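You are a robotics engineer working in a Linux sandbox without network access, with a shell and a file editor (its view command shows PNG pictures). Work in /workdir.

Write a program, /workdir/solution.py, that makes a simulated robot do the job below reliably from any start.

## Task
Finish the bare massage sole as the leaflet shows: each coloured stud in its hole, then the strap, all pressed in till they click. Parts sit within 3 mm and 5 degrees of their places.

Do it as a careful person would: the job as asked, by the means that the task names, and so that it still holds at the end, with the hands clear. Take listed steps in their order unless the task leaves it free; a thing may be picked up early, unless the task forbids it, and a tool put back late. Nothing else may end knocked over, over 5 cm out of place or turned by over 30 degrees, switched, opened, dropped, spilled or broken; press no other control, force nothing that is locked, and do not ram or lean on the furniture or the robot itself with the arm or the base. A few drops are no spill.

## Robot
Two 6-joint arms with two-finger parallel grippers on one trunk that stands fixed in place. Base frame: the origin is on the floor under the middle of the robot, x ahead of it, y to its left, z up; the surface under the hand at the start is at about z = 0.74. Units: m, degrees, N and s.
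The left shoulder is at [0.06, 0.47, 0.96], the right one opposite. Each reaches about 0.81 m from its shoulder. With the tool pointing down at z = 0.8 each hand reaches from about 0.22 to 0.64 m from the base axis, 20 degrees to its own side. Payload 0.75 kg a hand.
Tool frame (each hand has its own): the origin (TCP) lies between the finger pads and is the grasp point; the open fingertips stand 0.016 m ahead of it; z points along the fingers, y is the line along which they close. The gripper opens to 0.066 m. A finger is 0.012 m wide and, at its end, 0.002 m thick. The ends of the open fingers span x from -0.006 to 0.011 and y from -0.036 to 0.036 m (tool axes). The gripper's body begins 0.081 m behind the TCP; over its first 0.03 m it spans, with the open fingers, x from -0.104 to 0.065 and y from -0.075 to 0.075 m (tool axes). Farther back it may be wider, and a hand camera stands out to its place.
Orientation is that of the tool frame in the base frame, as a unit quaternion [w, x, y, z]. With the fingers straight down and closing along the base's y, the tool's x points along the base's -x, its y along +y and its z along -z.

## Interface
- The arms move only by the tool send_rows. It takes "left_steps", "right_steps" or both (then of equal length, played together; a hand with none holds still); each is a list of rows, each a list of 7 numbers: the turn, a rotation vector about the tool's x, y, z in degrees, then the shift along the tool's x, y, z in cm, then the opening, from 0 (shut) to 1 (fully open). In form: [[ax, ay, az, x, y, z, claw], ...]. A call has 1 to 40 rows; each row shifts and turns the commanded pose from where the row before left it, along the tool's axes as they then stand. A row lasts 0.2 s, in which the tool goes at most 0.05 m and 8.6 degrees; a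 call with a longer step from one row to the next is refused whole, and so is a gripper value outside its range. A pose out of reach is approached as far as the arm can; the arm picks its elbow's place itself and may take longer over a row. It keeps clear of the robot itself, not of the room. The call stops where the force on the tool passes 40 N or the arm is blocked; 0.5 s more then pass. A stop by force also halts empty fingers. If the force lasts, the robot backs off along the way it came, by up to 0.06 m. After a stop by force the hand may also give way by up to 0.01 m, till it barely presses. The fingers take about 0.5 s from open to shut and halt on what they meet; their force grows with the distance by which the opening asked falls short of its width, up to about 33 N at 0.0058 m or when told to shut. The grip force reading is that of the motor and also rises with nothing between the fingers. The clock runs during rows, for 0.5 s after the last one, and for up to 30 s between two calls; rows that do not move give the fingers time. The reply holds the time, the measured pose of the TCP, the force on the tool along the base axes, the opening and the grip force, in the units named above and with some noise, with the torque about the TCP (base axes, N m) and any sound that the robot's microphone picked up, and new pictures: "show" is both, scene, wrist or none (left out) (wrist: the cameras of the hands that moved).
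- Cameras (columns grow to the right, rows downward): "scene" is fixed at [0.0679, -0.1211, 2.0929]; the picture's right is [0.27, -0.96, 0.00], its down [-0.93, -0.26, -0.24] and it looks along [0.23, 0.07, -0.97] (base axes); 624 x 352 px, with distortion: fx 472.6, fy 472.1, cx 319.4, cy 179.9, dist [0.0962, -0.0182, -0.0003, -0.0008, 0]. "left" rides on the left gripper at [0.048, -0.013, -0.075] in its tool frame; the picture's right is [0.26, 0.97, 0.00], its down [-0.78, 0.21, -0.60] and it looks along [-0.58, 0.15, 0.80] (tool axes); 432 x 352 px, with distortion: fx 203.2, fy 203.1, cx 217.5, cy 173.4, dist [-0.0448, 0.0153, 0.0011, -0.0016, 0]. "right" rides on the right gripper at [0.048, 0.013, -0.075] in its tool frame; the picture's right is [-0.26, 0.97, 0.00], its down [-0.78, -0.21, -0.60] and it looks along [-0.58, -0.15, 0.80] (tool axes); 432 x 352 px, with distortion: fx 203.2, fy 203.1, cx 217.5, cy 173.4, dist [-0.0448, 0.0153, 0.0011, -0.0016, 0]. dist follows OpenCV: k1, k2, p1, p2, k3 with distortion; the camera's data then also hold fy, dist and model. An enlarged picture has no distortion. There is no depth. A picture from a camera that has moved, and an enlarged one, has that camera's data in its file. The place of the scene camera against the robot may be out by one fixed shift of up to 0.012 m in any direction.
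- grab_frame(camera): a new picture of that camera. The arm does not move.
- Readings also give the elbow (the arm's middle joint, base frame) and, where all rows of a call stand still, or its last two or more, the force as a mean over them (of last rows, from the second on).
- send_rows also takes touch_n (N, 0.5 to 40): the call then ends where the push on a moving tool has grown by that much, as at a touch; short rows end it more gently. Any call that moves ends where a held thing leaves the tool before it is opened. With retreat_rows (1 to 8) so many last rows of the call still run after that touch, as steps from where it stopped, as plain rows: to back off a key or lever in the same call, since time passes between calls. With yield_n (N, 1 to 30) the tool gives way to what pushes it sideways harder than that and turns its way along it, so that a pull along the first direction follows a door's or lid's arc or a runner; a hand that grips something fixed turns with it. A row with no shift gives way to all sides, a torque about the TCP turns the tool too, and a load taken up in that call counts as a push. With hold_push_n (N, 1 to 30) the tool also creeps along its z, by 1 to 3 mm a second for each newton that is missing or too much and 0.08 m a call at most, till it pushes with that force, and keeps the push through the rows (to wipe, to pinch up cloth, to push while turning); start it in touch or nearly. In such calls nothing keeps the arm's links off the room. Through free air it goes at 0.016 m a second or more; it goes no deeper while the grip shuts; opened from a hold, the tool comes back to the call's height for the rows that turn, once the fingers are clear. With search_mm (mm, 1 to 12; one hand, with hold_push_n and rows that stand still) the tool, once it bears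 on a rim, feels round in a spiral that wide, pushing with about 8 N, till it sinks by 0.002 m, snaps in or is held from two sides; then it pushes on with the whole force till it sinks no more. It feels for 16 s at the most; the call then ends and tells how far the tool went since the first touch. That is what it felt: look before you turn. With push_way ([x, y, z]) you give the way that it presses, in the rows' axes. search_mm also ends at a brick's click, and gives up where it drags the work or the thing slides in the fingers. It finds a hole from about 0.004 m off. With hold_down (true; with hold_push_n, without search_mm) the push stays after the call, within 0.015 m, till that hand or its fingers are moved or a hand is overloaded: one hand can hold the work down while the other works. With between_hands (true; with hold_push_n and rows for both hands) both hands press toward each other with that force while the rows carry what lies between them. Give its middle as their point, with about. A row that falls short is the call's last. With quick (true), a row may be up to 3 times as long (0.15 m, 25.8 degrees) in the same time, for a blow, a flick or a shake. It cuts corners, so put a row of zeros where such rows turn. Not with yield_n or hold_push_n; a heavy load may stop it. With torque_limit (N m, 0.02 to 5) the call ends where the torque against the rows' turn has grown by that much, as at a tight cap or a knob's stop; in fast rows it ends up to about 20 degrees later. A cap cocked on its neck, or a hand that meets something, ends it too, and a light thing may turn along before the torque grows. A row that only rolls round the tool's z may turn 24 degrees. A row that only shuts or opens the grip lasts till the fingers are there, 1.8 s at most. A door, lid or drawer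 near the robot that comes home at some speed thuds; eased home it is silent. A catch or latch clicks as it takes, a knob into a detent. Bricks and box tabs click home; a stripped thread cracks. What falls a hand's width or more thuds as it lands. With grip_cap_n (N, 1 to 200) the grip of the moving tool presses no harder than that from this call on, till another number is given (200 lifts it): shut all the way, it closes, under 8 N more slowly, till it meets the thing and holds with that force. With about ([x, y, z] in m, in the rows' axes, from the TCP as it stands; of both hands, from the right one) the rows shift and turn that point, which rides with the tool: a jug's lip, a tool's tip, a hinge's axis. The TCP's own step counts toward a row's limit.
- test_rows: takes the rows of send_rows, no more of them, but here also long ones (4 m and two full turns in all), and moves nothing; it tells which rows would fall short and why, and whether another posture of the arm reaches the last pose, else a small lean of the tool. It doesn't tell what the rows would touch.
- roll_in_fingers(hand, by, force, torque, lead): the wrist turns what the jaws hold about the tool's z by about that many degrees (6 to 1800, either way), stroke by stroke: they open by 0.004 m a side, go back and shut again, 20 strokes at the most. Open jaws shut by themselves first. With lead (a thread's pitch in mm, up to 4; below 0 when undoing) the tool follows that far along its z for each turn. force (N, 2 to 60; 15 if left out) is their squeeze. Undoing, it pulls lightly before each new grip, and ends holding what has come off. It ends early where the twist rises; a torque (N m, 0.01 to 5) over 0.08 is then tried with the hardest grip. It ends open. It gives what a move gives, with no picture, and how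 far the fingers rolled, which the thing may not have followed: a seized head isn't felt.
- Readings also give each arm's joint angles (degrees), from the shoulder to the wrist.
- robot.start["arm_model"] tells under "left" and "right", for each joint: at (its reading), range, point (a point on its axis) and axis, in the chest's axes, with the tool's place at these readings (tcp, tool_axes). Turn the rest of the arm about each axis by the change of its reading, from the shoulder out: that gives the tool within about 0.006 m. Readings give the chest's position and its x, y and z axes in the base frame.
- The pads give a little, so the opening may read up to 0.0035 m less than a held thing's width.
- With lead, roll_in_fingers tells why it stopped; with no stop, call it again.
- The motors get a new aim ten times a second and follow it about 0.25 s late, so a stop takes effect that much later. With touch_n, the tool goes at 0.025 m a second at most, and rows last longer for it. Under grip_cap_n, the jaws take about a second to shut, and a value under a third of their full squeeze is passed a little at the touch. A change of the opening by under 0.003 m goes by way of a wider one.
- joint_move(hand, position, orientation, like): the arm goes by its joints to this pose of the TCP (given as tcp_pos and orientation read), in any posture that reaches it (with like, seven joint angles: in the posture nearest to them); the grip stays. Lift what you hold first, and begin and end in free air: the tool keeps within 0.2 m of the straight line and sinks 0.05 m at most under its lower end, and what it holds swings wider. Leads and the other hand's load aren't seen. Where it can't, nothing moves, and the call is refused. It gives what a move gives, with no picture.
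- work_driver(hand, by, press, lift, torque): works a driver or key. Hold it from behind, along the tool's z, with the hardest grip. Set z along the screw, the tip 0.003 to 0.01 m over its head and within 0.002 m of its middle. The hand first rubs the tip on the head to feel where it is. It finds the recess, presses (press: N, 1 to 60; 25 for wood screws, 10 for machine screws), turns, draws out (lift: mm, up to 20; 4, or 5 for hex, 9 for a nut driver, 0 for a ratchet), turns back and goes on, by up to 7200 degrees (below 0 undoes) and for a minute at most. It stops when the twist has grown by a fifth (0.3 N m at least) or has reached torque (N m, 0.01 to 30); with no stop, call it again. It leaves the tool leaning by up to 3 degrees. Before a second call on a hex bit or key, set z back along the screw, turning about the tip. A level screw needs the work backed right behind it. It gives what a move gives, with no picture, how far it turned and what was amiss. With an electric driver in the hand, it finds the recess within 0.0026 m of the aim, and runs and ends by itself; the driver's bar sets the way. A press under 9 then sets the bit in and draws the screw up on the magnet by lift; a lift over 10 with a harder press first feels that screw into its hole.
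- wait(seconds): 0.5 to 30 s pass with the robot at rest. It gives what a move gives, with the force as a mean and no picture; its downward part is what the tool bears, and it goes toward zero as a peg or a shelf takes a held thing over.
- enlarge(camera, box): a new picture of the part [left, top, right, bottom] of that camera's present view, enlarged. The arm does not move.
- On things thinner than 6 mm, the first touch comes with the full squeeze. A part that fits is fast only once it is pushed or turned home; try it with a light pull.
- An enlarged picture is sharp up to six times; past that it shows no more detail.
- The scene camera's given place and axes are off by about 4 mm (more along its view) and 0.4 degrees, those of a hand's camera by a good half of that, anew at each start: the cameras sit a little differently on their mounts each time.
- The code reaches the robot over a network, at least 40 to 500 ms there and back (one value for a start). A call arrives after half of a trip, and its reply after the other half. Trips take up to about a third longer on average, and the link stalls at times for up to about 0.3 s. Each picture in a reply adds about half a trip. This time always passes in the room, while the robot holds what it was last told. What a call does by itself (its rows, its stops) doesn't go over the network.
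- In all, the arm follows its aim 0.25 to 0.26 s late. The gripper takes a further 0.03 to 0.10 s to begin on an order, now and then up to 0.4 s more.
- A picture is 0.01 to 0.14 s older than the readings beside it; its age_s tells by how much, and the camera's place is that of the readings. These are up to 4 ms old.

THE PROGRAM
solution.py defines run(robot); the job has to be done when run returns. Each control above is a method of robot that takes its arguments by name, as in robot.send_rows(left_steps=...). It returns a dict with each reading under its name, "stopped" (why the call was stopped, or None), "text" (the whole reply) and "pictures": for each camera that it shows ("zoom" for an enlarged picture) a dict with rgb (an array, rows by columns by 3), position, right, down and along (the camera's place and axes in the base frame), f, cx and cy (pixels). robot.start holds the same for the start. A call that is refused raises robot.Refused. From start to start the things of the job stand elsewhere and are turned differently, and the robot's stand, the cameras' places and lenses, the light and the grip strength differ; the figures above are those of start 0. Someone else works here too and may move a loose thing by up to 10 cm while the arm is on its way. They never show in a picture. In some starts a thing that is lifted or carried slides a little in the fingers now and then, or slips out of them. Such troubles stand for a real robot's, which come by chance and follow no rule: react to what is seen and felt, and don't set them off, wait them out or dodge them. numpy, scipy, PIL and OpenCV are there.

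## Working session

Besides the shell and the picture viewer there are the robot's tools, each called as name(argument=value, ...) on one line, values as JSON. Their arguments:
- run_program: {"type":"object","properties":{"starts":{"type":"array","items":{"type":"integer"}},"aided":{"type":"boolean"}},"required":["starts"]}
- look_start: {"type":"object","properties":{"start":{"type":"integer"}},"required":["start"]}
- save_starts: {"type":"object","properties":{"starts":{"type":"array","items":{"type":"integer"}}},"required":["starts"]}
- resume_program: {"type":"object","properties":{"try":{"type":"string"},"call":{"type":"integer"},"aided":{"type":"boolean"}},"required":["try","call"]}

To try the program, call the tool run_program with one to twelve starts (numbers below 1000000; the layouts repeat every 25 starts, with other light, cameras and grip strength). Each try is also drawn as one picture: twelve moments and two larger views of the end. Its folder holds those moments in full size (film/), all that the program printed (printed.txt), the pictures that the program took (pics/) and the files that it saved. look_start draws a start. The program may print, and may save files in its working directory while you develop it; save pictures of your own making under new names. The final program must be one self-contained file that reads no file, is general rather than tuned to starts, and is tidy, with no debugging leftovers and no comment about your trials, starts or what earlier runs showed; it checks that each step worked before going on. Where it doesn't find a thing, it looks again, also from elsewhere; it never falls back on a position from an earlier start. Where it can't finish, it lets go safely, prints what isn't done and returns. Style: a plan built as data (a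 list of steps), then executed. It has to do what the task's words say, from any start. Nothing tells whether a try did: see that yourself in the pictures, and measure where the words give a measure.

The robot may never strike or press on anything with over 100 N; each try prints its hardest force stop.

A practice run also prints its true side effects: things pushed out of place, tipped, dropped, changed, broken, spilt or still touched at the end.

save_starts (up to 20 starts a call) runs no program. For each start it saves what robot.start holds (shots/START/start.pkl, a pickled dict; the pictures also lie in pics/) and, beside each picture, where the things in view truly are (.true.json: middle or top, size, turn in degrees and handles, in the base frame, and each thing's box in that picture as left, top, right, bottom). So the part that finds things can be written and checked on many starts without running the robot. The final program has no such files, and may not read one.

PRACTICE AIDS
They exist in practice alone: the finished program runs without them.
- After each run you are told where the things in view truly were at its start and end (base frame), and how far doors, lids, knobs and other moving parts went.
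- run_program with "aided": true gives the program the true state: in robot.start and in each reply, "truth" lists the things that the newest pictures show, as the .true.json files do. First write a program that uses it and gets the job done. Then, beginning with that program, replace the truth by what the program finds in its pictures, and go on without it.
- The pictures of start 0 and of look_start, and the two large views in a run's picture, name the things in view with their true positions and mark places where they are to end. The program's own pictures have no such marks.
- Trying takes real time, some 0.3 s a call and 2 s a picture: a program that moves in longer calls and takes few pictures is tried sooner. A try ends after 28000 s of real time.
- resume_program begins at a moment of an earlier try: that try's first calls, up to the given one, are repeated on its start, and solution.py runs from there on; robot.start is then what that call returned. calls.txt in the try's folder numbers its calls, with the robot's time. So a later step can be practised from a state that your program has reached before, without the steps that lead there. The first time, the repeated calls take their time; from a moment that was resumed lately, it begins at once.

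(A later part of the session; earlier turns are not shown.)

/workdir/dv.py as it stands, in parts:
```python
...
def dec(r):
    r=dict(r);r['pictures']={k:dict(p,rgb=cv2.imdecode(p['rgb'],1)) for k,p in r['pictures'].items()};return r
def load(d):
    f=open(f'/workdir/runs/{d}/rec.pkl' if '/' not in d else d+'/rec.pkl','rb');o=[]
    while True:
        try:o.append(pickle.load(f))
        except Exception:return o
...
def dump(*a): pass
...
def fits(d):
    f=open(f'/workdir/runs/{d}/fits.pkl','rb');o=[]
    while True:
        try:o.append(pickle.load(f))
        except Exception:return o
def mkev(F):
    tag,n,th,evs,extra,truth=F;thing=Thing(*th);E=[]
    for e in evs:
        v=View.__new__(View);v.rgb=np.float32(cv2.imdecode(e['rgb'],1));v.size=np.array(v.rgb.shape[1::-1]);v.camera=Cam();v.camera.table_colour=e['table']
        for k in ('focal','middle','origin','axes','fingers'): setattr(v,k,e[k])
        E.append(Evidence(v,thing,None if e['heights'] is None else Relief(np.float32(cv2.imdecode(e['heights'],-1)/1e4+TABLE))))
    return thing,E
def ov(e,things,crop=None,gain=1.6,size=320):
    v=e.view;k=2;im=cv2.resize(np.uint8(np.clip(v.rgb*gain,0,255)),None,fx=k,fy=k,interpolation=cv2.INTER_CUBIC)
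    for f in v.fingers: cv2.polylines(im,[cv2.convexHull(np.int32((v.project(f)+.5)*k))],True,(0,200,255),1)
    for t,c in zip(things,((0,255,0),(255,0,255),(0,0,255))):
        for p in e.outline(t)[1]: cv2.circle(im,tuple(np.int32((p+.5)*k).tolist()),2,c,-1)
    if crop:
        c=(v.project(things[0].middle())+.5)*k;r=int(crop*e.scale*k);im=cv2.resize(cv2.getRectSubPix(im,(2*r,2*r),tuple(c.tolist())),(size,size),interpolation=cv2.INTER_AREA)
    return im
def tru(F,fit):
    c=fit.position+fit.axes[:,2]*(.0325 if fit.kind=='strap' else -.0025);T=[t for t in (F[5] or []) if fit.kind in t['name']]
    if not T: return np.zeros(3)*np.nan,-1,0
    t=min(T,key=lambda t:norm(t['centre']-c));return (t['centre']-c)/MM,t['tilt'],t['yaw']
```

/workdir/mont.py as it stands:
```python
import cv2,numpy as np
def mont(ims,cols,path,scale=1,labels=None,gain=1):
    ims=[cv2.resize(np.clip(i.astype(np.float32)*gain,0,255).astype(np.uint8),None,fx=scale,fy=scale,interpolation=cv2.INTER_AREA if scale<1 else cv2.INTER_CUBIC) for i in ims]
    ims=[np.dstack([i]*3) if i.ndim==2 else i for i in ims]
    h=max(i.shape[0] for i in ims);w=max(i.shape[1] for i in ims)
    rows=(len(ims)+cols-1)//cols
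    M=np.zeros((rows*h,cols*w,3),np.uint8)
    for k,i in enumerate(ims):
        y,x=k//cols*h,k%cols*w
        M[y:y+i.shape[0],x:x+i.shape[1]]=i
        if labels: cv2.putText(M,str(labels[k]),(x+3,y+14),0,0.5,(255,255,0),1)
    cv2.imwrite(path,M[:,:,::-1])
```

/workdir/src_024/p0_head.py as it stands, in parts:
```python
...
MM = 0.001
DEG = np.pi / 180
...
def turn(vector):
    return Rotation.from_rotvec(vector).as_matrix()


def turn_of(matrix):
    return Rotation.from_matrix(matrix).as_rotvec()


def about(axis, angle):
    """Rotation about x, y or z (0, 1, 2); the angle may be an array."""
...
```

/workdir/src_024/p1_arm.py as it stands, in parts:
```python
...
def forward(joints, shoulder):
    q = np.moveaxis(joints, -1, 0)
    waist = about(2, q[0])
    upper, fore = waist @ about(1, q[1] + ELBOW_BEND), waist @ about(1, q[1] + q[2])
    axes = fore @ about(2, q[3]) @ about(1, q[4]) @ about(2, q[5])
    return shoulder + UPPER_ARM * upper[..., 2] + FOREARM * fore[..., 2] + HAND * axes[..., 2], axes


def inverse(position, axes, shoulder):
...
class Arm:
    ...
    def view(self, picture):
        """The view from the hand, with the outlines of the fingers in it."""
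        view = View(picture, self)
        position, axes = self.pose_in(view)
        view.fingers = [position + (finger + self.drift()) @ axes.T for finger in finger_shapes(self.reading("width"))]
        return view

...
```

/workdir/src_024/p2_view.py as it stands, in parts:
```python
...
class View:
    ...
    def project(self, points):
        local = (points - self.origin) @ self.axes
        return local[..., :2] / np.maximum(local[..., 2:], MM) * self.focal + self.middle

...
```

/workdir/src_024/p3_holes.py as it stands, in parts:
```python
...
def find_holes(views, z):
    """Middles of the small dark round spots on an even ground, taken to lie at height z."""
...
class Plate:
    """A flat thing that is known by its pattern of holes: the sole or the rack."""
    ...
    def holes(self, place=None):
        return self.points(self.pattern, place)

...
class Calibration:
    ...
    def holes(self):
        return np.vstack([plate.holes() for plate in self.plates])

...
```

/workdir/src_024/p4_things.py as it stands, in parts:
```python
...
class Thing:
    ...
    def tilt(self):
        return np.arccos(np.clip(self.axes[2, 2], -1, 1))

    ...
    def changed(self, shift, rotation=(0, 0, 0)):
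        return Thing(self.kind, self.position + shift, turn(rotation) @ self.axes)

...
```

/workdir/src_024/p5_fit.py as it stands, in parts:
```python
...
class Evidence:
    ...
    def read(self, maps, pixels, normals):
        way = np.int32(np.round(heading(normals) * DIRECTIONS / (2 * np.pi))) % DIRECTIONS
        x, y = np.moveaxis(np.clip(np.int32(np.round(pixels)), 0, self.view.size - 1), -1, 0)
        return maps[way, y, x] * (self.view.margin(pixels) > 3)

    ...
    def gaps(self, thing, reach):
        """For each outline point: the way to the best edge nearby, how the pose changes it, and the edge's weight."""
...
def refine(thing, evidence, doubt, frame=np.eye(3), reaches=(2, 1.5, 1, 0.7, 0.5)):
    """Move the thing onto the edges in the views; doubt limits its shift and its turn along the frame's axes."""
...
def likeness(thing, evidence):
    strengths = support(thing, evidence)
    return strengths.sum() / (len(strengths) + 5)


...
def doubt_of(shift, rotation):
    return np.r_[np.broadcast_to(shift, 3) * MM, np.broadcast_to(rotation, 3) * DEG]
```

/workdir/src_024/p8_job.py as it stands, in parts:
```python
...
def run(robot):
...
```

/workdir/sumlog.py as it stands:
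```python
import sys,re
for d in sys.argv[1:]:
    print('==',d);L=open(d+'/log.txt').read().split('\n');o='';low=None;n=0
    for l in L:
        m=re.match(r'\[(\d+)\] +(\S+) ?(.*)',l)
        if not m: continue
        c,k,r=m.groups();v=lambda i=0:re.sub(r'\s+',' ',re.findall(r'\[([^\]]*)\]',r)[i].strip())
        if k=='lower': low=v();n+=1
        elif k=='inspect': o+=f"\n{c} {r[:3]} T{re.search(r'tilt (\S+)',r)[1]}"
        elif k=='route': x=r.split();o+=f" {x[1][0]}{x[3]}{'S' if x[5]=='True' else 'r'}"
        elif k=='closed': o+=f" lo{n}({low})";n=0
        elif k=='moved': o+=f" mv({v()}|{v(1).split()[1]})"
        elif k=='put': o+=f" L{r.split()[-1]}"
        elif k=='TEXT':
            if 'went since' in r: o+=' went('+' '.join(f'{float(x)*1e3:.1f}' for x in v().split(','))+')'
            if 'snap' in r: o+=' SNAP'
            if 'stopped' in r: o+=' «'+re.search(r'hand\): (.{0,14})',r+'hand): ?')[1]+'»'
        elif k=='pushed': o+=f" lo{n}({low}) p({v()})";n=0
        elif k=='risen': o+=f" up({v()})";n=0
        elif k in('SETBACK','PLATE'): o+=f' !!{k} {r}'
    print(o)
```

```bash
cd /workdir && cat > b10.py <<'EOF'
from dv import *
np.set_printoptions(precision=2)
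def jr(r,s):
    sh=np.array([.06,.47 if s=='left' else -.47,.96]);Q=Rotation.from_quat(np.roll(r[s+'_orientation'],-1)).as_matrix();p=np.array(r[s+'_tcp_pos']);return p,Q,sh
def track(d):
    R=load(d);cmd={s:jr(R[0][2],s)[:2] for s in('left','right')};out=[];since={'left':0,'right':0}
    for i,c in enumerate(R):
        if c[0]!='send_rows': continue
        r=c[2];s='left' if 'left_steps' in c[1] else 'right';p,Q=cmd[s];rows=np.array(c[1][s+'_steps'])
        for w in rows: p=p+Q@w[3:6]/100;Q=Q@turn(w[:3]*DEG)
        pm,Qm,sh=jr(r,s);since[s]+=1
        if r['stopped']: p,Q=pm,Qm;since[s]=0
        elif 'hold_push_n' in c[1]: since[s]=1000
        cmd[s]=p,Q;out.append((i,s,r['time_s'],len(rows),since[s],inverse(p,Q,sh)/DEG,inverse(pm,Qm,sh)/DEG))
    return out
if __name__=='__main__':
  T=track('024_start24')
  for a,b in zip(T,T[1:]):
    if 312<=b[0]<365: print(b[0],f'{b[2]-a[2]:4.1f}',f'{b[3]:2d}',f'{b[4]:2d}','dc',' '.join(f'{x:6.2f}' for x in b[5]-a[5]),'| m-c',' '.join(f'{x:5.2f}' for x in b[6]-b[5]),f'| {b[6][1]:.0f} {b[6][2]:.0f}')
EOF
python3 b10.py
```

```text
312  5.2 12  3 dc -10.03   8.53  -9.59  23.08  -9.78 -69.12 | m-c  0.19 -0.85  0.56 -0.41  0.15  0.66 | 32 96
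314  5.9 20  4 dc  14.28  17.33 -31.07 -29.66  35.06 114.87 | m-c  0.01 -0.53 -0.00  0.03  0.49 -0.25 | 50 64
316  6.4 18  5 dc -11.66  -6.40  11.68  19.25 -19.26 -95.78 | m-c -0.08 -0.78 -0.26  0.19  0.11 -0.03 | 43 76
318  2.7  5  6 dc   0.16   1.12   0.15  -0.31  -0.32  -0.06 | m-c -0.07 -0.85  0.14  0.09 -0.17 -0.16 | 44 76
319  1.9  5  7 dc  -0.30   1.64  -0.62   0.22  -1.52   0.16 | m-c  0.03 -0.71  0.45  0.17  0.06 -0.38 | 46 76
320  1.6  3  8 dc   0.30   0.34   0.59  -0.13  -0.72   0.09 | m-c -0.09 -0.75 -0.06  0.14  0.17 -0.09 | 46 76
321  1.6  3  9 dc  -0.29   0.14   0.07   0.11  -0.21  -0.40 | m-c  0.23 -0.74 -0.16 -0.13  0.30  0.44 | 46 76
322  1.6  3 10 dc  -0.12   0.04   0.09   0.23  -0.14  -0.43 | m-c  0.32 -0.76 -0.20 -0.35  0.37  0.83 | 46 76
323  1.5  2 11 dc   0.00   0.00   0.00   0.00   0.00   0.00 | m-c  0.32 -0.81 -0.05 -0.35  0.27  0.82 | 46 76
324  4.5 17 12 dc   0.91 -26.46  40.42  -2.31 -13.75   7.34 | m-c  0.03 -0.67 -0.51 -0.37 -0.00  0.29 | 20 116
327  3.2  4 13 dc   0.89   1.55  -2.04   0.24   2.84   1.00 | m-c -0.13 -0.83  0.28 -0.05 -0.13 -0.33 | 22 115
328  1.6  3 14 dc   0.05   0.77  -0.24  -0.38  -0.78   0.60 | m-c -0.06 -0.68  0.34 -0.16  0.01  0.08 | 22 115
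329  1.5  3 15 dc  -0.26   0.58   0.51   0.17  -0.90  -0.49 | m-c  0.12 -0.69 -0.19 -0.30  0.36  0.38 | 23 115
330  1.6  3 16 dc   0.14   0.16   0.11   0.10  -0.53  -0.19 | m-c  0.01 -0.73 -0.31  0.05  0.00  0.47 | 23 115
331  1.5  3 17 dc  -0.11   0.04   0.11  -0.39   0.50  -0.08 | m-c  0.16 -0.74 -0.17 -0.20 -0.07  0.11 | 23 115
332  3.3  5  0 dc   0.27   1.24  -0.21  -1.09  -2.32   0.98 | m-c  0.00  0.00  0.00  0.00  0.00  0.00 | 25 115
333  1.3  2  1 dc   0.56   0.02  -0.04  -0.19   0.02   0.71 | m-c -0.25 -0.05  0.06  0.25 -0.08 -0.24 | 25 115
334  2.4  7  2 dc   0.01  -5.51  -0.70   0.27   4.65  -0.33 | m-c -0.15  1.40  0.65 -0.06 -0.76  0.16 | 21 115
336  6.1 15  3 dc   6.99  11.85 -13.53  18.03   5.37 -54.53 | m-c -0.19 -1.04 -0.01 -0.24  0.10  0.10 | 30 101
338  5.3 17  4 dc   0.59  22.32 -47.33  -9.30  39.55 -73.23 | m-c  0.02  0.04 -0.02  0.03  0.20  0.31 | 54 53
340  6.8 19  5 dc   4.40 -15.19  34.63   3.64 -35.05  88.35 | m-c -0.30 -0.65 -0.41 -0.32  0.24  0.29 | 38 87
342  2.7  4  6 dc   0.48   1.06   0.13   0.45  -1.44  -0.18 | m-c -0.15 -0.85 -0.11 -0.74 -0.13  0.62 | 39 88
343  1.9  5  7 dc  -0.44   1.51  -0.63   0.72  -1.03  -0.73 | m-c  0.19 -0.71  0.40 -0.78  0.08  0.46 | 40 88
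344  1.5  3  8 dc  -0.15   0.23  -0.06   0.14  -0.59   0.13 | m-c -0.02 -0.60  0.33 -0.18  0.42 -0.08 | 41 88
345  1.5  3  9 dc   0.41   0.05   0.52  -0.61  -0.50   0.41 | m-c -0.22 -0.58 -0.10 -0.22  0.12 -0.05 | 41 88
346  1.6  3 10 dc  -0.12   0.04  -0.26   0.12   0.40  -0.12 | m-c -0.08 -0.56  0.03 -0.50 -0.10  0.22 | 41 88
347  1.6  3 11 dc  -0.09   0.04   0.37   0.24   0.12  -0.20 | m-c -0.07 -0.60 -0.23 -0.19 -0.35 -0.07 | 41 88
348  1.5  3 12 dc   0.23   0.04  -0.14  -0.34   0.26   0.39 | m-c -0.28 -0.62 -0.00  0.07 -0.36 -0.39 | 41 88
349  1.5  2 13 dc   0.00   0.00   0.00   0.00   0.00   0.00 | m-c -0.29 -0.59  0.08 -0.07 -0.44 -0.40 | 41 88
350  4.6 18 14 dc -22.96  -3.82  -2.82  -8.32   4.54  26.31 | m-c  0.01 -0.71  0.16  0.63 -0.23 -0.29 | 37 85
353  3.4  4 15 dc   1.22   1.81  -2.73  -4.12   2.13  13.29 | m-c -0.18 -0.74  0.77  0.41 -0.40 -0.31 | 39 83
354  1.8  4 16 dc   0.08   0.86   0.51   0.22  -1.12   0.01 | m-c -0.19 -1.03  0.21  0.20 -0.05 -0.25 | 39 83
355  1.6  3 17 dc  -0.04   0.44   0.14   0.17  -0.41  -0.12 | m-c -0.03 -0.83  0.11  0.52  0.02 -0.30 | 40 83
356  1.6  3 18 dc  -0.24   0.04   0.13  -0.36  -0.25   0.23 | m-c -0.01 -0.80 -0.04  0.78  0.26 -0.70 | 40 83
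357  3.1  5  0 dc   0.14   0.44   0.02   0.22  -1.63  -0.08 | m-c  0.00  0.00  0.00  0.00  0.00  0.00 | 41 83
358  1.4  2  1 dc   0.42   0.04  -0.07  -0.11   0.04   0.49 | m-c -0.16 -0.08  0.02  0.03  0.06 -0.07 | 41 83
359  2.3  7  2 dc   0.00  -4.99  -0.73   0.07   3.62  -0.13 | m-c -0.09  1.39  0.70  0.15 -0.30 -0.02 | 38 83
361  4.4  9  3 dc  -2.56  10.21 -12.71   6.70  -5.16 -17.14 | m-c  0.07 -1.06  0.57 -0.23  0.37  0.11 | 46 70
363  5.2 17  4 dc  13.76  10.56 -16.53 -38.97  18.18  91.59 | m-c -0.11 -0.80  0.07  0.17  0.41 -0.27 | 56 53
```

```bash
cd /workdir && cat > b11.py <<'EOF'
from b10 import *
A=[]
for d in ('024_start24','024_start4','024_start1','024_start6'):
    T=track(d)
    for a,b in zip(T,T[1:]):
        if a[1]==b[1] and 1<b[4]<40: A.append(np.r_[b[4],b[3],b[2]-a[2],b[5]-a[5],b[6]-b[5],a[6]-a[5],b[6],b[6]-a[6],int(d[9:]),b[1]=='left'])
A=np.array(A);pickle.dump(A,open('ctl.pkl','wb'))
since,nr,dt=A[:,:3].T;dc,e,e0,q,dq=(A[:,3+6*k:9+6*k] for k in range(5))
def cart(q,e):
    p,Q=forward(q*DEG,0);p0,Q0=forward((q-e)*DEG,0);W=about(2,-q[:,0]*DEG)
    return np.einsum('nij,nj->ni',W,p-p0)/MM,np.einsum('nij,nj->ni',W,turn_of(Q@Q0.transpose(0,2,1)))/DEG
P,Rv=cart(q,e);P0,R0=cart(q,e0)
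small=(nr<=5)&(nr>2)&(dc[:,1]>0)
for lo,hi in ((2,5),(5,9),(9,13),(13,18),(18,40)):
    m=small&(since>=lo)&(since<hi);print(lo,hi,m.sum(),'pos',P[m].mean(0),P[m].std(0),'rot',Rv[m].mean(0),Rv[m].std(0),'q',e[m].std(0))
m=small;print('diff',(P-P0)[m].std(0),(Rv-R0)[m].std(0))
m=small&(abs(dc).max(1)<.3);print('tiny',m.sum(),(P-P0)[m].std(0),(Rv-R0)[m].std(0))
m=(abs(dc).max(1)==0);print('still',m.sum(),(P-P0)[m].mean(0),(P-P0)[m].std(0),(Rv-R0)[m].std(0))
for j in range(6):
    m=small;X=np.c_[np.ones(m.sum()),np.tanh(dq[m,j]/.1),np.tanh(dc[m,j]/.2)];c=np.linalg.lstsq(X,e[m,j],rcond=None)[0];print(j,c,(e[m,j]-X@c).std())
EOF
python3 b11.py
```

```text
2 5 0 pos [nan nan nan] [nan nan nan] rot [nan nan nan] [nan nan nan] q [nan nan nan nan nan nan]
5 9 78 pos [ 1.54 -1.14  6.53] [2.09 2.13 2.83] rot [-0.33 -0.59  0.04] [0.38 0.48 0.27] q [0.15 0.35 0.43 0.62 0.36 0.54]
9 13 89 pos [ 1.73 -0.82  6.44] [2.83 1.87 3.65] rot [-0.31 -0.7   0.08] [0.41 0.53 0.23] q [0.2  0.34 0.46 0.6  0.43 0.52]
13 18 139 pos [ 1.44 -0.72  6.69] [2.5  1.58 3.16] rot [-0.11 -0.69 -0.02] [0.28 0.49 0.24] q [0.18 0.29 0.51 0.45 0.46 0.47]
18 40 105 pos [ 2.29 -0.98  6.72] [2.28 3.04 4.32] rot [-0.07 -0.57 -0.08] [0.42 0.52 0.43] q [0.26 0.42 0.49 0.57 0.41 0.5 ]
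diff [2.26 1.37 2.25] [0.18 0.43 0.22]
tiny 30 [1.   1.15 1.13] [0.15 0.25 0.21]
still 52 [ 0.13 -0.11 -0.14] [0.59 0.4  0.39] [0.15 0.19 0.15]
0 [-0.03  0.03 -0.19] 0.16639674102998958
1 [-0.74  0.21 -0.24] 0.35678643599627824
2 [ 0.05 -0.07 -0.29] 0.4241885587866794
3 [-0.29  0.11 -0.29] 0.5370424534363156
4 [-0.01  0.02 -0.23] 0.3947326458756321
5 [ 0.18  0.16 -0.31] 0.46697180791786475/workdir/b11.py:15: RuntimeWarning: Mean of empty slice.
  m=small&(since>=lo)&(since<hi);print(lo,hi,m.sum(),'pos',P[m].mean(0),P[m].std(0),'rot',Rv[m].mean(0),Rv[m].std(0),'q',e[m].std(0))
numpy/_core/_methods.py:136: RuntimeWarning: invalid value encountered in divide
  ret = um.true_divide(
numpy/_core/_methods.py:222: RuntimeWarning: Degrees of freedom <= 0 for slice
  ret = _var(a, axis=axis, dtype=dtype, out=out, ddof=ddof,
numpy/_core/_methods.py:180: RuntimeWarning: invalid value encountered in divide
  arrmean = um.true_divide(arrmean, div, out=arrmean,
numpy/_core/_methods.py:211: RuntimeWarning: invalid value encountered in divide
  ret = um.true_divide(
```

```bash
cd /workdir && cat > b12.py <<'EOF'
from b10 import *
R=load('024_start24')
for i in range(292,322):
    r=R[i][2]
    if R[i][0]=='send_rows' or 'left_tcp_pos' in r:
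        p,Q,sh=jr(r,'left');pr,Qr,shr=jr(r,'right');j=np.array(r['right_joint angles'])[[0,1,3,4,5,6]]
        print(i,R[i][0][:4],p/MM,r['left_orientation'],r['left_joint angles'],'| ik-j',inverse(pr,Qr,shr)/DEG-j)
EOF
python3 b12.py
```

```text
293 send [ 52.7 205.2 975. ] [0.041, 0.734, 0.678, -0.006] [93.8, -17.7, 0.0, 125.1, -3.1, 68.9, 0.2] | ik-j [ 0.01 -0.08  0.16  0.07 -0.03 -0.1 ]
295 send [ 52.7 205.2 975. ] [0.041, 0.734, 0.678, -0.006] [93.8, -17.7, 0.0, 125.1, -3.1, 68.9, 0.2] | ik-j [ 0.   -0.04  0.08 -0.06 -0.05  0.13]
296 send [ 52.7 205.2 975. ] [0.041, 0.734, 0.678, -0.006] [93.8, -17.7, 0.0, 125.1, -3.1, 68.9, 0.2] | ik-j [-0.05 -0.04  0.06  0.13  0.01 -0.2 ]
297 send [ 52.7 205.2 975. ] [0.041, 0.734, 0.678, -0.006] [93.8, -17.7, 0.0, 125.1, -3.1, 68.9, 0.2] | ik-j [-0.   -0.04  0.03 -0.02  0.07  0.02]
298 send [ 52.7 205.2 975. ] [0.041, 0.734, 0.678, -0.006] [93.8, -17.7, 0.0, 125.1, -3.1, 68.9, 0.2] | ik-j [-0.01 -0.18  0.12 -0.1  -0.08  0.1 ]
299 send [ 52.7 205.2 975. ] [0.041, 0.734, 0.678, -0.006] [93.8, -17.7, 0.0, 125.1, -3.1, 68.9, 0.2] | ik-j [-0.03 -0.11  0.09  0.04 -0.07  0.  ]
300 send [ 52.7 205.2 975. ] [0.041, 0.734, 0.678, -0.006] [93.8, -17.7, 0.0, 125.1, -3.1, 68.9, 0.2] | ik-j [-0.03 -0.1   0.19  0.16 -0.07 -0.06]
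301 send [ 52.7 205.2 975. ] [0.041, 0.734, 0.678, -0.006] [93.8, -17.7, 0.0, 125.1, -3.1, 68.9, 0.2] | ik-j [-0.03 -0.12  0.1   0.11 -0.06 -0.17]
302 send [ 52.7 205.2 975. ] [0.041, 0.734, 0.678, -0.006] [93.8, -17.7, 0.0, 125.1, -3.1, 68.9, 0.2] | ik-j [-0.05 -0.    0.02  0.    0.07 -0.01]
305 send [ 52.7 205.2 975. ] [0.041, 0.734, 0.678, -0.006] [93.8, -17.7, 0.0, 125.1, -3.1, 68.9, 0.2] | ik-j [-0.01 -0.04  0.09 -0.12  0.01  0.17]
306 send [ 52.7 205.2 975. ] [0.041, 0.734, 0.678, -0.006] [93.8, -17.7, 0.0, 125.1, -3.1, 68.9, 0.2] | ik-j [ 0.05 -0.15  0.19 -0.11 -0.11  0.07]
307 send [ 52.7 205.2 975. ] [0.041, 0.734, 0.678, -0.006] [93.8, -17.7, 0.0, 125.1, -3.1, 68.9, 0.2] | ik-j [-0.02  0.01  0.07 -0.17 -0.13  0.17]
308 send [ 52.7 205.2 975. ] [0.041, 0.734, 0.678, -0.006] [93.8, -17.7, 0.0, 125.1, -3.1, 68.9, 0.2] | ik-j [-0.02 -0.08 -0.01 -0.    0.09  0.09]
309 send [ 52.7 205.2 975. ] [0.041, 0.734, 0.678, -0.006] [93.8, -17.7, 0.0, 125.1, -3.1, 68.9, 0.2] | ik-j [-0.01 -0.11  0.1   0.06 -0.01 -0.12]
310 send [ 52.7 205.2 975. ] [0.041, 0.734, 0.678, -0.006] [93.8, -17.7, 0.0, 125.1, -3.1, 68.9, 0.2] | ik-j [-0.03 -0.12  0.05 -0.02 -0.    0.13]
312 send [ 52.7 205.2 975. ] [0.041, 0.734, 0.678, -0.006] [93.8, -17.7, 0.0, 125.1, -3.1, 68.9, 0.2] | ik-j [ 0.03 -0.12  0.05  0.01  0.15 -0.  ]
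314 send [ 52.7 205.2 975. ] [0.041, 0.734, 0.678, -0.006] [93.8, -17.7, 0.0, 125.1, -3.1, 68.9, 0.2] | ik-j [ 0.03 -0.07  0.13 -0.01 -0.05  0.06]
316 send [ 52.7 205.2 975. ] [0.041, 0.734, 0.678, -0.006] [93.8, -17.7, 0.0, 125.1, -3.1, 68.9, 0.2] | ik-j [-0.02 -0.11  0.06  0.02 -0.09  0.09]
318 send [ 52.7 205.2 975. ] [0.041, 0.734, 0.678, -0.006] [93.8, -17.7, 0.0, 125.1, -3.1, 68.9, 0.2] | ik-j [ 0.04 -0.16  0.1   0.11 -0.09 -0.  ]
319 send [ 52.7 205.2 975. ] [0.041, 0.734, 0.678, -0.006] [93.8, -17.7, 0.0, 125.1, -3.1, 68.9, 0.2] | ik-j [-0.06 -0.18  0.19  0.11 -0.19 -0.06]
320 send [ 52.7 205.2 975. ] [0.041, 0.734, 0.678, -0.006] [93.8, -17.7, 0.0, 125.1, -3.1, 68.9, 0.2] | ik-j [ 0.03 -0.08  0.17  0.04 -0.09  0.02]
321 send [ 52.7 205.2 975. ] [0.041, 0.734, 0.678, -0.006] [93.8, -17.7, 0.0, 125.1, -3.1, 68.9, 0.2] | ik-j [ 0.06 -0.04  0.05 -0.11 -0.07  0.15]
```

```bash
cd /workdir && cat > b13.py <<'EOF'
from b10 import *
def segs(d):
    R=load(d);cmd={s:jr(R[0][2],s)[:2] for s in('left','right')};out={'left':[],'right':[]}
    for i,c in enumerate(R):
        if c[0]!='send_rows': continue
        r=c[2];s='left' if 'left_steps' in c[1] else 'right';p,Q=cmd[s];rows=np.array(c[1][s+'_steps']);pm,Qm,sh=jr(r,s);C=[]
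        for w in rows: p=p+Q@np.round(w[3:6],2)/100;Q=Q@turn(w[:3]*DEG);C.append(inverse(p,Q,sh)/DEG)
        reset=bool(r['stopped']) or 'hold_push_n' in c[1]
        if reset: p,Q=pm,Qm;C=[inverse(p,Q,sh)/DEG]
        cmd[s]=p,Q;out[s].append((reset,np.array(C),inverse(pm,Qm,sh)/DEG,r['time_s'],i,pm[2]))
    return out
def resid(S,j,f):
    o=[];x=None
    for reset,C,m,t,i,z in S:
        if reset or x is None: x=C[-1,j];prev=None;n=0
        for c in C[:,j]: x=min(max(x,c-f),c+f)
        r=m[j]-x;n+=1
        if prev is not None and n>4 and 3<=len(C)<=5 and t-tp<2.2: o.append(r-prev)
        prev=r;tp=t
    return np.array(o)
for d in ('024_start24','024_start4','024_start1','024_start6'):
    S=segs(d)
    for s in ('right','left'):
        if len(S[s])<60: continue
        o=[]
        for j in range(6):
            fs=np.arange(0,.7,.03);v=[np.median(abs(resid(S[s],j,f)))*1.48 for f in fs];o.append(f'{fs[np.argmin(v)]:.2f}({min(v):.2f}/{v[0]:.2f})')
        print(d,s,len(resid(S[s],0,0)),*o)
EOF
python3 b13.py
```

```text
024_start24 right 90 0.18(0.07/0.15) 0.00(0.14/0.14) 0.39(0.13/0.37) 0.09(0.26/0.28) 0.15(0.31/0.34) 0.06(0.25/0.29)
024_start24 left 30 0.12(0.05/0.12) 0.00(0.12/0.12) 0.12(0.18/0.36) 0.03(0.23/0.25) 0.03(0.20/0.25) 0.06(0.24/0.27)
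024_start4 right 109 0.18(0.08/0.19) 0.00(0.13/0.13) 0.57(0.11/0.27) 0.21(0.32/0.41) 0.30(0.21/0.27) 0.24(0.40/0.50)
024_start1 right 92 0.12(0.06/0.14) 0.00(0.14/0.14) 0.54(0.18/0.36) 0.15(0.23/0.30) 0.36(0.31/0.39) 0.03(0.34/0.36)
024_start1 left 62 0.12(0.04/0.12) 0.00(0.15/0.15) 0.24(0.17/0.29) 0.09(0.22/0.25) 0.15(0.19/0.30) 0.09(0.25/0.32)
024_start6 right 76 0.09(0.07/0.16) 0.00(0.14/0.14) 0.36(0.20/0.38) 0.15(0.22/0.24) 0.39(0.27/0.36) 0.12(0.33/0.46)
024_start6 left 59 0.15(0.07/0.17) 0.00(0.11/0.11) 0.24(0.20/0.43) 0.12(0.20/0.25) 0.24(0.26/0.31) 0.18(0.20/0.26)
```

```bash
cd /workdir && cat > b14.py <<'EOF'
from b10 import *
def jac(q):
    p,Q=forward(q,0)
    return np.array([np.r_[(forward(q+d,0)[0]-p),turn_of(forward(q+d,0)[1]@Q.T)]/1e-6 for d in np.eye(6)*1e-6]).T
for d in ('024_start24','024_start4','024_start1','024_start6'):
    R=load(d);T=track(d)
    for s in ('right','left'):
        X=[];Y=[]
        def tau(t): r=R[t[0]][2];return jac(t[6]*DEG).T@np.r_[r[s+'_ft_force'],r[s+'_moment']]
        for a,b in zip(T,T[1:]):
            if a[1]==b[1]==s and 1<=b[4]<40 and b[3]<9: X.append((b[6]-b[5]-a[6]+a[5])*DEG);Y.append(tau(b)-tau(a))
        X,Y=np.array(X),np.array(Y)
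        if len(X)>20: print(d,s,len(X),'k',(X*Y).sum(0)/(X*X).sum(0),'k2',(Y*Y).sum(0)/(X*Y).sum(0),'tau sd',Y.std(0))
EOF
python3 b14.py
```

```text
024_start24 right 108 k [ 97.83 161.09 385.15   2.7  -16.29  -0.68] k2 [  444.14   751.29   806.05   562.85 -9033.94  -177.02] tau sd [0.61 2.8  4.38 0.18 2.27 0.06]
024_start4 right 116 k [143.86 183.2  363.43  12.08  24.88  -0.73] k2 [ 882.75  475.64  750.97  456.75 4802.17  -88.64] tau sd [1.18 2.47 3.85 0.48 1.85 0.07]
024_start1 right 126 k [138.85 152.83 362.03   7.01   7.7    2.47] k2 [ 1366.21   584.76   847.06   523.59 14433.6     42.79] tau sd [1.04 2.65 4.03 0.36 2.16 0.07]
024_start1 left 82 k [137.55 107.42 326.17  19.53  85.51   5.94] k2 [3448.03  466.4  1005.37  666.72 2304.77   31.1 ] tau sd [1.57 2.18 3.5  0.62 2.16 0.07]
024_start6 right 110 k [166.87 163.8  376.84   2.86  99.06   0.66] k2 [ 579.2   639.92  960.18  620.61 1918.09  172.14] tau sd [0.8  2.79 4.36 0.19 2.49 0.07]
024_start6 left 39 k [207.98 126.94 307.63  36.04 115.22   1.29] k2 [1265.67  425.52  862.25  292.9  1056.33  100.89] tau sd [1.37 2.15 3.54 0.61 2.02 0.07]
```

```bash
cd /workdir && cat >> dv.py <<'EOF'
class Replay:
    class Refused(Exception): pass
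    def __init__(s,d): s.R=load(d);s.start=dec(s.R[0][2]);s.n=0
    def __getattr__(s,name):
        def call(**kw):
            s.n+=1;assert s.R[s.n][0]==name,(s.n,name,s.R[s.n][0]);return dec(s.R[s.n][2])
        return call
EOF
cat > b15.py <<'EOF'
import dv
from dv import *
dv.log=lambda *a:0
o=[];lab=[]
orig=Plate.correct
def corr(self,view,target):
    exp=self.holes()[self.open];ok=orig(self,view,target)
    if not ok:
        im=np.uint8(np.clip(view.rgb*1.6,0,255))
        for p in view.project(find_holes([view],self.top)): cv2.circle(im,tuple(np.int32(p).tolist()),9,(0,255,0),1)
        for p in view.project(exp): cv2.circle(im,tuple(np.int32(p).tolist()),2,(255,0,255),-1)
        o.append(im);lab.append(rb.n)
    return ok
Plate.correct=corr
rb=Replay('024_start24');run(rb)
mont(o[:9],3,'v/a.png',labels=lab)
EOF
time python3 b15.py
```

```text
Traceback (most recent call last):
  File "/workdir/b15.py", line 15, in <module>
    rb=Replay('024_start24');run(rb)
                             ~~~^^^^
  File "<string>", line 1318, in run
  File "<string>", line 1303, in fit
  File "<string>", line 268, in look
  File "/workdir/dv.py", line 71, in call
    s.n+=1;assert s.R[s.n][0]==name,(s.n,name,s.R[s.n][0]);return dec(s.R[s.n][2])
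                  ^^^^^^^^^^^^^^^^^
AssertionError: (194, 'grab_frame', 'send_rows')

real	0m39.153s
user	0m38.784s
sys	0m1.327s
```

View /workdir/v/a.png

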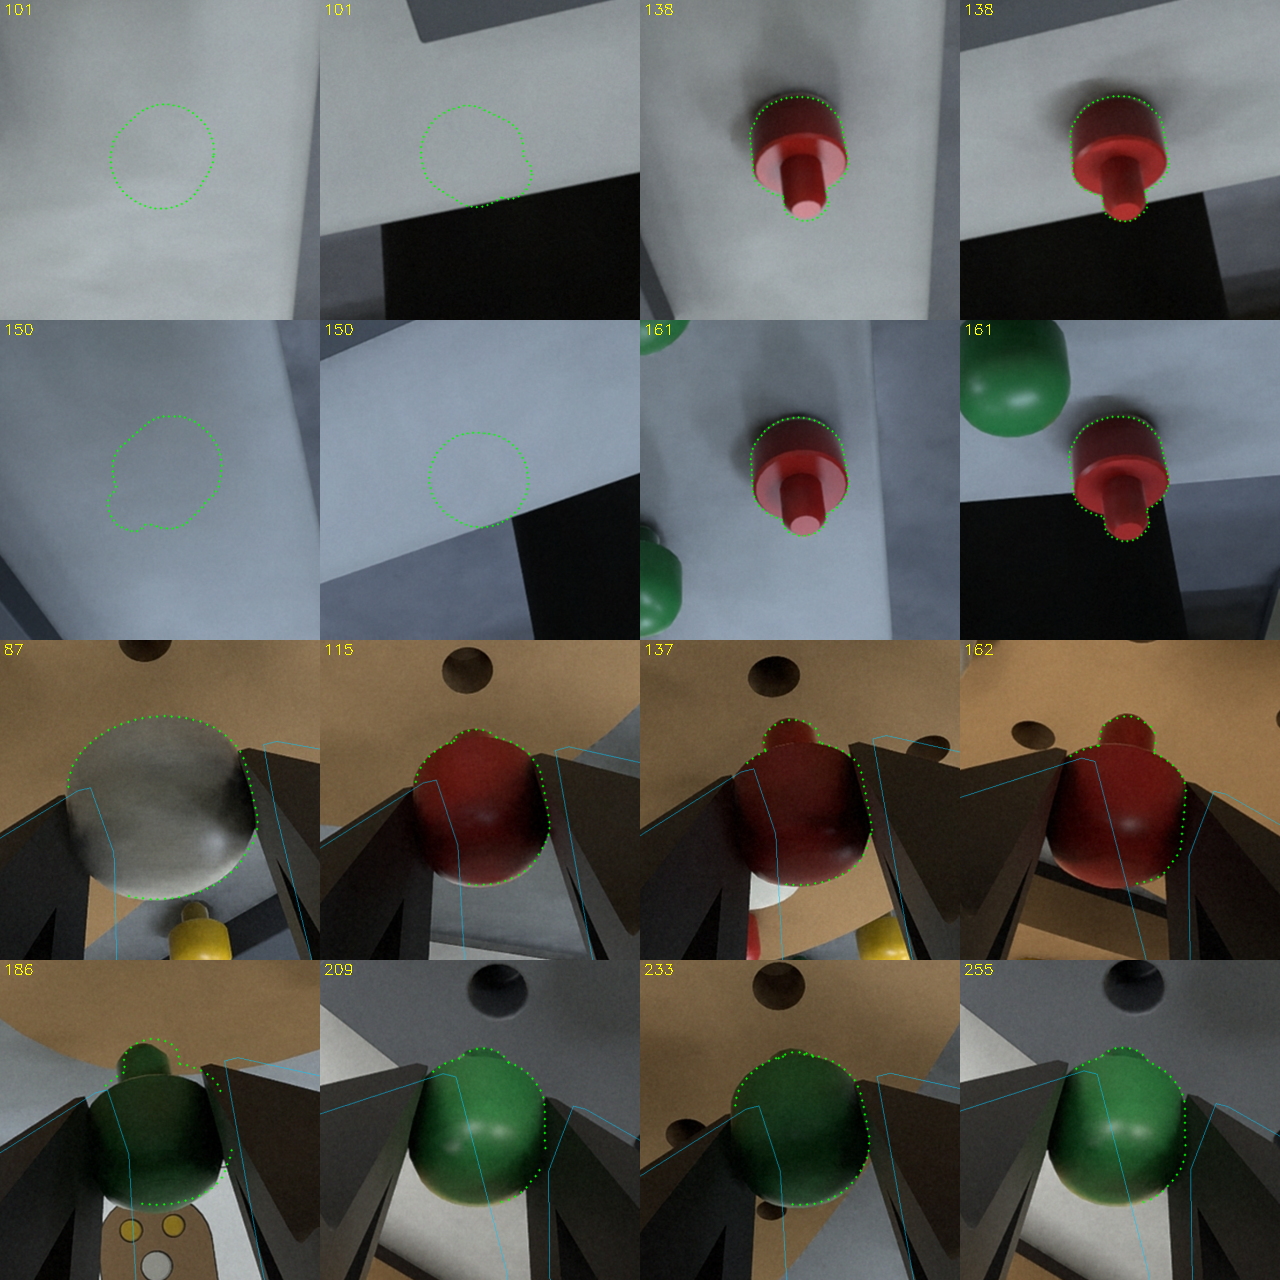

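```bash
cd /workdir && python3 - <<'EOF'
s=open('dv.py').read()
s=s.replace("            s.n+=1;assert s.R[s.n][0]==name,(s.n,name,s.R[s.n][0]);return dec(s.R[s.n][2])",
"""            if name=='send_rows' and (s.n+1>=len(s.R) or s.R[s.n+1][0]!=name): return s.last
            s.n+=1
            while s.R[s.n][0]=='send_rows' and name!='send_rows': s.n+=1
            assert s.R[s.n][0]==name,(s.n,name,s.R[s.n][0]);r=dec(s.R[s.n][2])
            if name=='send_rows': s.last=r
            return r""")
open('dv.py','w').write(s)
s=open('b15.py').read()
s=s.replace("rb=Replay('024_start24');run(rb)","rb=Replay('024_start24')\ntry: run(rb)\nexcept Exception as e: print(repr(e))")
open('b15.py','w').write(s)
EOF
python3 b15.py
```

```text
(no output)
```

View /workdir/v/a.png

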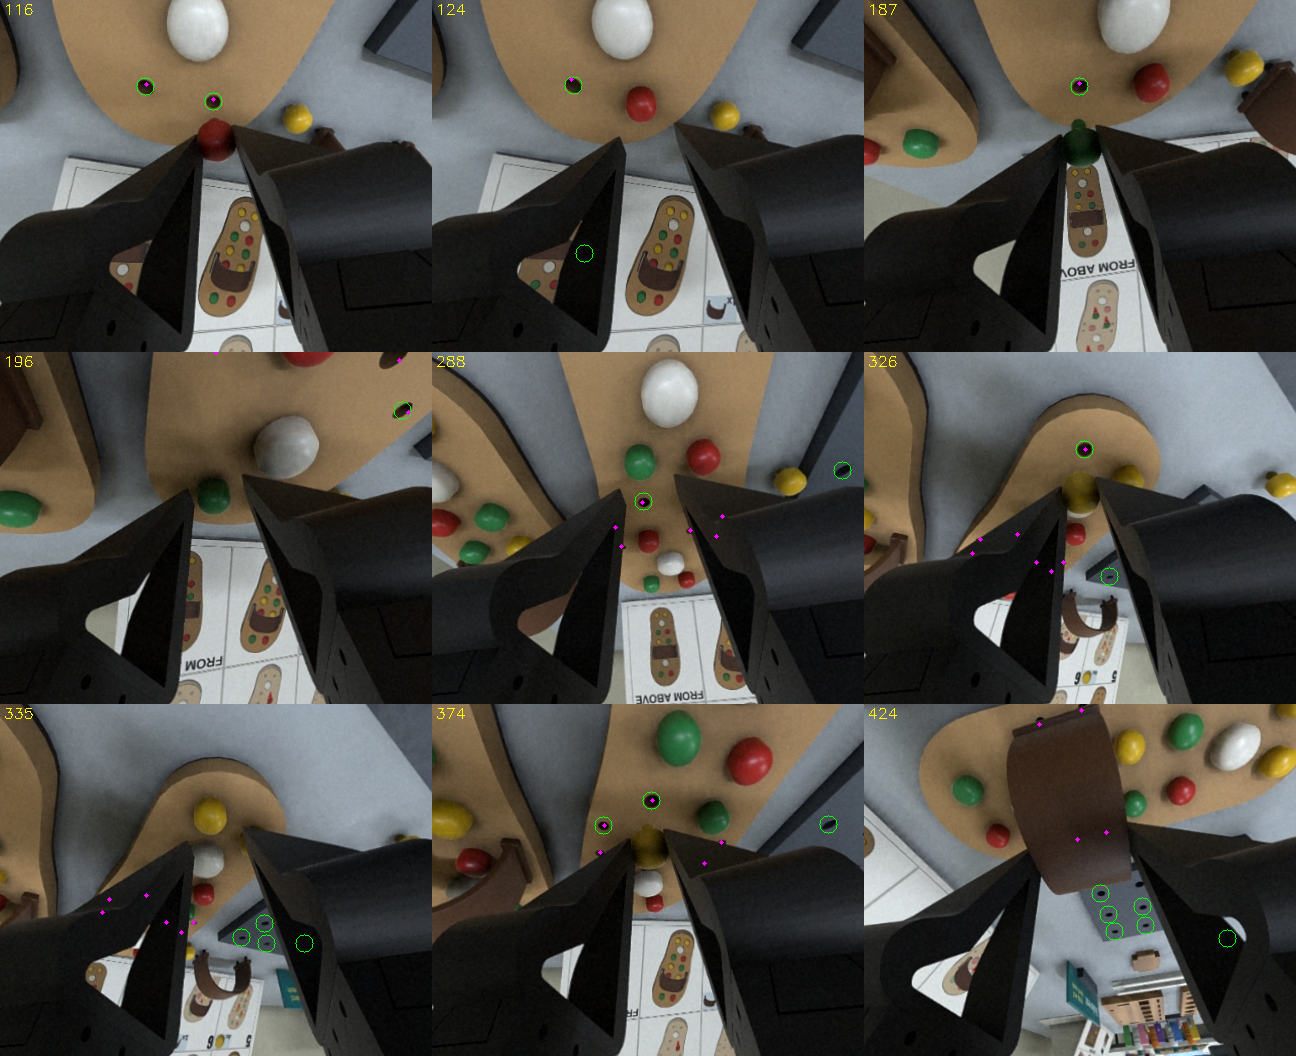

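```bash
cd /workdir; cat > b16.py <<'EOF'
from dv import *
o=[];lab=[]
for d,dr in (('024_start24',3.6),('024_start1',2.5),('024_start4',3.3)):
  for F in fits(d):
    if F[0]!='grip': continue
    sh=-F[4][1][:,1]*dr*MM;F[3][0]['fingers']=[f+sh for f in F[3][0]['fingers']]
    th,E=mkev(F);th=th.changed(sh);ax=F[4][1]
    fit=refine(th,E,doubt_of((1,.5,1),(1,4,1)),ax,(3,2,1.5,1,.7,.5))
    g,sl,st=E[0].gaps(fit,.5)
    print(F[1],th.kind[:3],f'lean {np.arccos(-ax[2,2])/DEG:.0f}',(fit.position-th.position)@ax/MM,turn_of(fit.axes@th.axes.T)@ax/DEG,f'T{fit.tilt()/DEG:.1f}',tru(F,fit)[1],f'like {likeness(fit,E):.2f} gap {np.average(g,weights=st)/MM:.2f}')
    if th.kind=='strap': o.append(ov(E[0],[fit],60,size=420));lab.append(F[1])
mont(o,3,'v/a.png',labels=lab)
EOF
python3 b16.py
```

```text
66 whi lean 15 [-0.2  0.2 -0.1] [0. 0. 0.] T0.6 1 like 0.64 gap 0.00
87 whi lean 20 [-0.8  0.  -0.3] [ 0.4 -1.7 -0.1] T2.0 5 like 0.59 gap -0.01
115 red lean 15 [-0.3  0.   1.7] [ 0.2 -2.  -0. ] T1.9 1 like 0.67 gap -0.06
137 red lean 25 [-0.   0.1  0.2] [-0.1 -0.2  0. ] T0.6 1 like 0.57 gap -0.03
162 red lean 30 [-0.1 -0.2 -0.8] [ 0.2 -0.6 -0.2] T0.6 1 like 0.64 gap -0.01
186 gre lean 30 [-0.6 -0.1  0.6] [ 0.2 -4.5 -0.1] T4.6 0 like 0.37 gap -0.14
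209 gre lean 15 [-2.  -0.   0.4] [ 0.1 -2.1 -0. ] T1.7 1 like 0.57 gap -0.08
233 gre lean 15 [ 0.5 -0.2  1.9] [ 0.2 -4.6 -0. ] T4.8 0 like 0.56 gap -0.06
255 gre lean 15 [-0.7 -0.2  1.2] [-0.  -1.8  0. ] T1.8 0 like 0.62 gap -0.08
279 gre lean 15 [-0.6 -0.1  2. ] [ 0.1 -2.7 -0. ] T2.9 2 like 0.61 gap -0.10
303 yel lean 15 [-0.3  0.1  1. ] [-0.  -1.6  0. ] T1.3 1 like 0.57 gap -0.05
325 yel lean 15 [-0.1  0.1  1.1] [-0.  -1.7 -0. ] T1.9 2 like 0.58 gap -0.05
351 yel lean 15 [0.2 0.  1.5] [ 0.1 -2.1 -0. ] T1.9 1 like 0.62 gap -0.05
373 yel lean 20 [-0.4  0.2  0.6] [ 0.  -1.7  0. ] T1.9 0 like 0.61 gap -0.04
399 str lean 37 [ 0.7 -0.7  0.6] [0.9 0.7 0.4] T0.9 0 like 0.62 gap -0.01
423 str lean 7 [ 0.1 -0.4  0. ] [0.4 1.3 0.1] T1.3 0 like 0.66 gap -0.01
72 whi lean 60 [ 1.8 -0.  -1.3] [ 0.  -1.5  0. ] T89.7 91 like 0.35 gap 0.15
94 whi lean 3 [ 1.9  0.3 -1.6] [-0.5  0.2  0.6] T47.7 48 like 0.81 gap 0.03
116 whi lean 20 [-0.6  0.3 -0.3] [ 0.1 -0.9 -0. ] T0.8 1 like 0.48 gap -0.00
137 whi lean 30 [-0.5  0.2  0.1] [-0.2  0.3  0.1] T1.0 2 like 0.71 gap -0.01
176 red lean 45 [-1.3  0.2 -2.1] [-0.4 -2.6  0.3] T92.8 91 like 0.67 gap 0.04
194 red lean 45 [-0.6  0.2 -0.1] [0.1 1.9 0.1] T2.2 1 like 0.66 gap -0.03
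218 red lean 19 [-1.   0.3  1.2] [ 0.1 -2.  -0.1] T1.6 1 like 0.59 gap -0.09
241 red lean 35 [-0.7 -0.4 -0.1] [-0.5  0.3  0.7] T89.9 90 like 0.69 gap -0.03
259 red lean 40 [-0.3  0.2  0.3] [0.1 2.5 0. ] T2.3 3 like 0.67 gap -0.04
280 red lean 15 [-0.8  0.3  1.5] [-0.  -2.4  0. ] T2.1 2 like 0.66 gap -0.07
302 red lean 35 [1.6 0.1 1.6] [ 0.1 -0.  -0.1] T0.3 1 like 0.68 gap -0.06
327 gre lean 45 [-0.1  0.4 -0.7] [ 0.1 -2.3  0.1] T2.1 1 like 0.58 gap 0.01
352 gre lean 20 [-1.   0.4  0.7] [-0.1  3.4  0. ] T3.6 0 like 0.48 gap -0.11
372 gre lean 14 [-0.3  0.2  2.2] [ 0.1 -6.4 -0. ] T5.6 1 like 0.54 gap -0.15
393 gre lean 15 [-0.   0.5  0.4] [-0.  -4.3  0. ] T4.5 1 like 0.38 gap -0.07
416 yel lean 15 [-1.   0.4  0.1] [-0.3 -1.3  0.1] T1.2 4 like 0.61 gap -0.01
438 yel lean 24 [0.4 0.3 0.8] [-0.2  0.   0.1] T0.7 1 like 0.61 gap -0.04
463 yel lean 15 [-1.   0.2  0.3] [-0.2 -1.6  0. ] T1.8 0 like 0.69 gap -0.03
484 yel lean 15 [-0.9  0.3  1.2] [ 0.1 -2.6  0. ] T2.8 0 like 0.57 gap -0.10
509 yel lean 30 [-0.7  0.4  1. ] [-0.2  0.1  0.1] T0.4 0 like 0.66 gap -0.06
533 str lean 45 [1.  1.  1.2] [-1.2 -0.4 -1.7] T0.7 0 like 0.71 gap -0.00
555 str lean 8 [ 0.6  0.2 -0.4] [ 0.2  2.6 -0.6] T2.7 1 like 0.68 gap -0.01
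65 whi lean 15 [-0.   0.1 -0.3] [ 0.1 -1.  -0. ] T1.0 0 like 0.62 gap 0.01
90 whi lean 10 [-0.2  0.   0.5] [-0.1  0.2  0. ] T0.4 1 like 0.60 gap -0.02
124 red lean 15 [-1.4  0.2  1.5] [ 0.1 -2.5 -0. ] T2.5 1 like 0.63 gap -0.11
152 red lean 47 [-1.8  0.7  0.1] [ 0.5  0.8 -0.5] T88.1 88 like 0.49 gap -0.06
170 red lean 51 [0.  0.2 0.5] [-0.1  0.9  0.2] T1.0 1 like 0.71 gap -0.04
191 red lean 16 [-0.6  0.1  1.3] [ 0.2 -2.8 -0. ] T3.2 0 like 0.60 gap -0.07
213 red lean 10 [-1.3  0.1  0.9] [ 0.1 -2.5 -0. ] T2.4 1 like 0.63 gap -0.07
235 gre lean 15 [-0.6  0.   1.4] [ 0.1 -2.6 -0. ] T2.5 0 like 0.60 gap -0.11
259 gre lean 9 [0.7 0.2 1.6] [ 0.2 -2.7 -0. ] T2.5 1 like 0.56 gap -0.05
283 gre lean 10 [-0.7 -0.   1.3] [ 0.2 -2.  -0. ] T2.2 0 like 0.65 gap -0.07
305 yel lean 15 [-0.7  0.1  0.9] [-0.  -1.7  0. ] T1.6 1 like 0.59 gap -0.04
326 yel lean 20 [-1.3  0.   0.5] [ 0.1 -1.9 -0. ] T2.0 0 like 0.61 gap -0.05
348 yel lean 29 [ 0.3 -0.1  0.5] [-0.1  0.5  0.1] T0.6 0 like 0.62 gap -0.05
370 yel lean 15 [-0.1  0.2  0.3] [ 0.1 -1.8 -0. ] T1.8 0 like 0.53 gap -0.04
390 str lean 30 [-0.2  0.1  0.7] [-0.4 -2.9 -0.7] T3.3 1 like 0.60 gap -0.00
```

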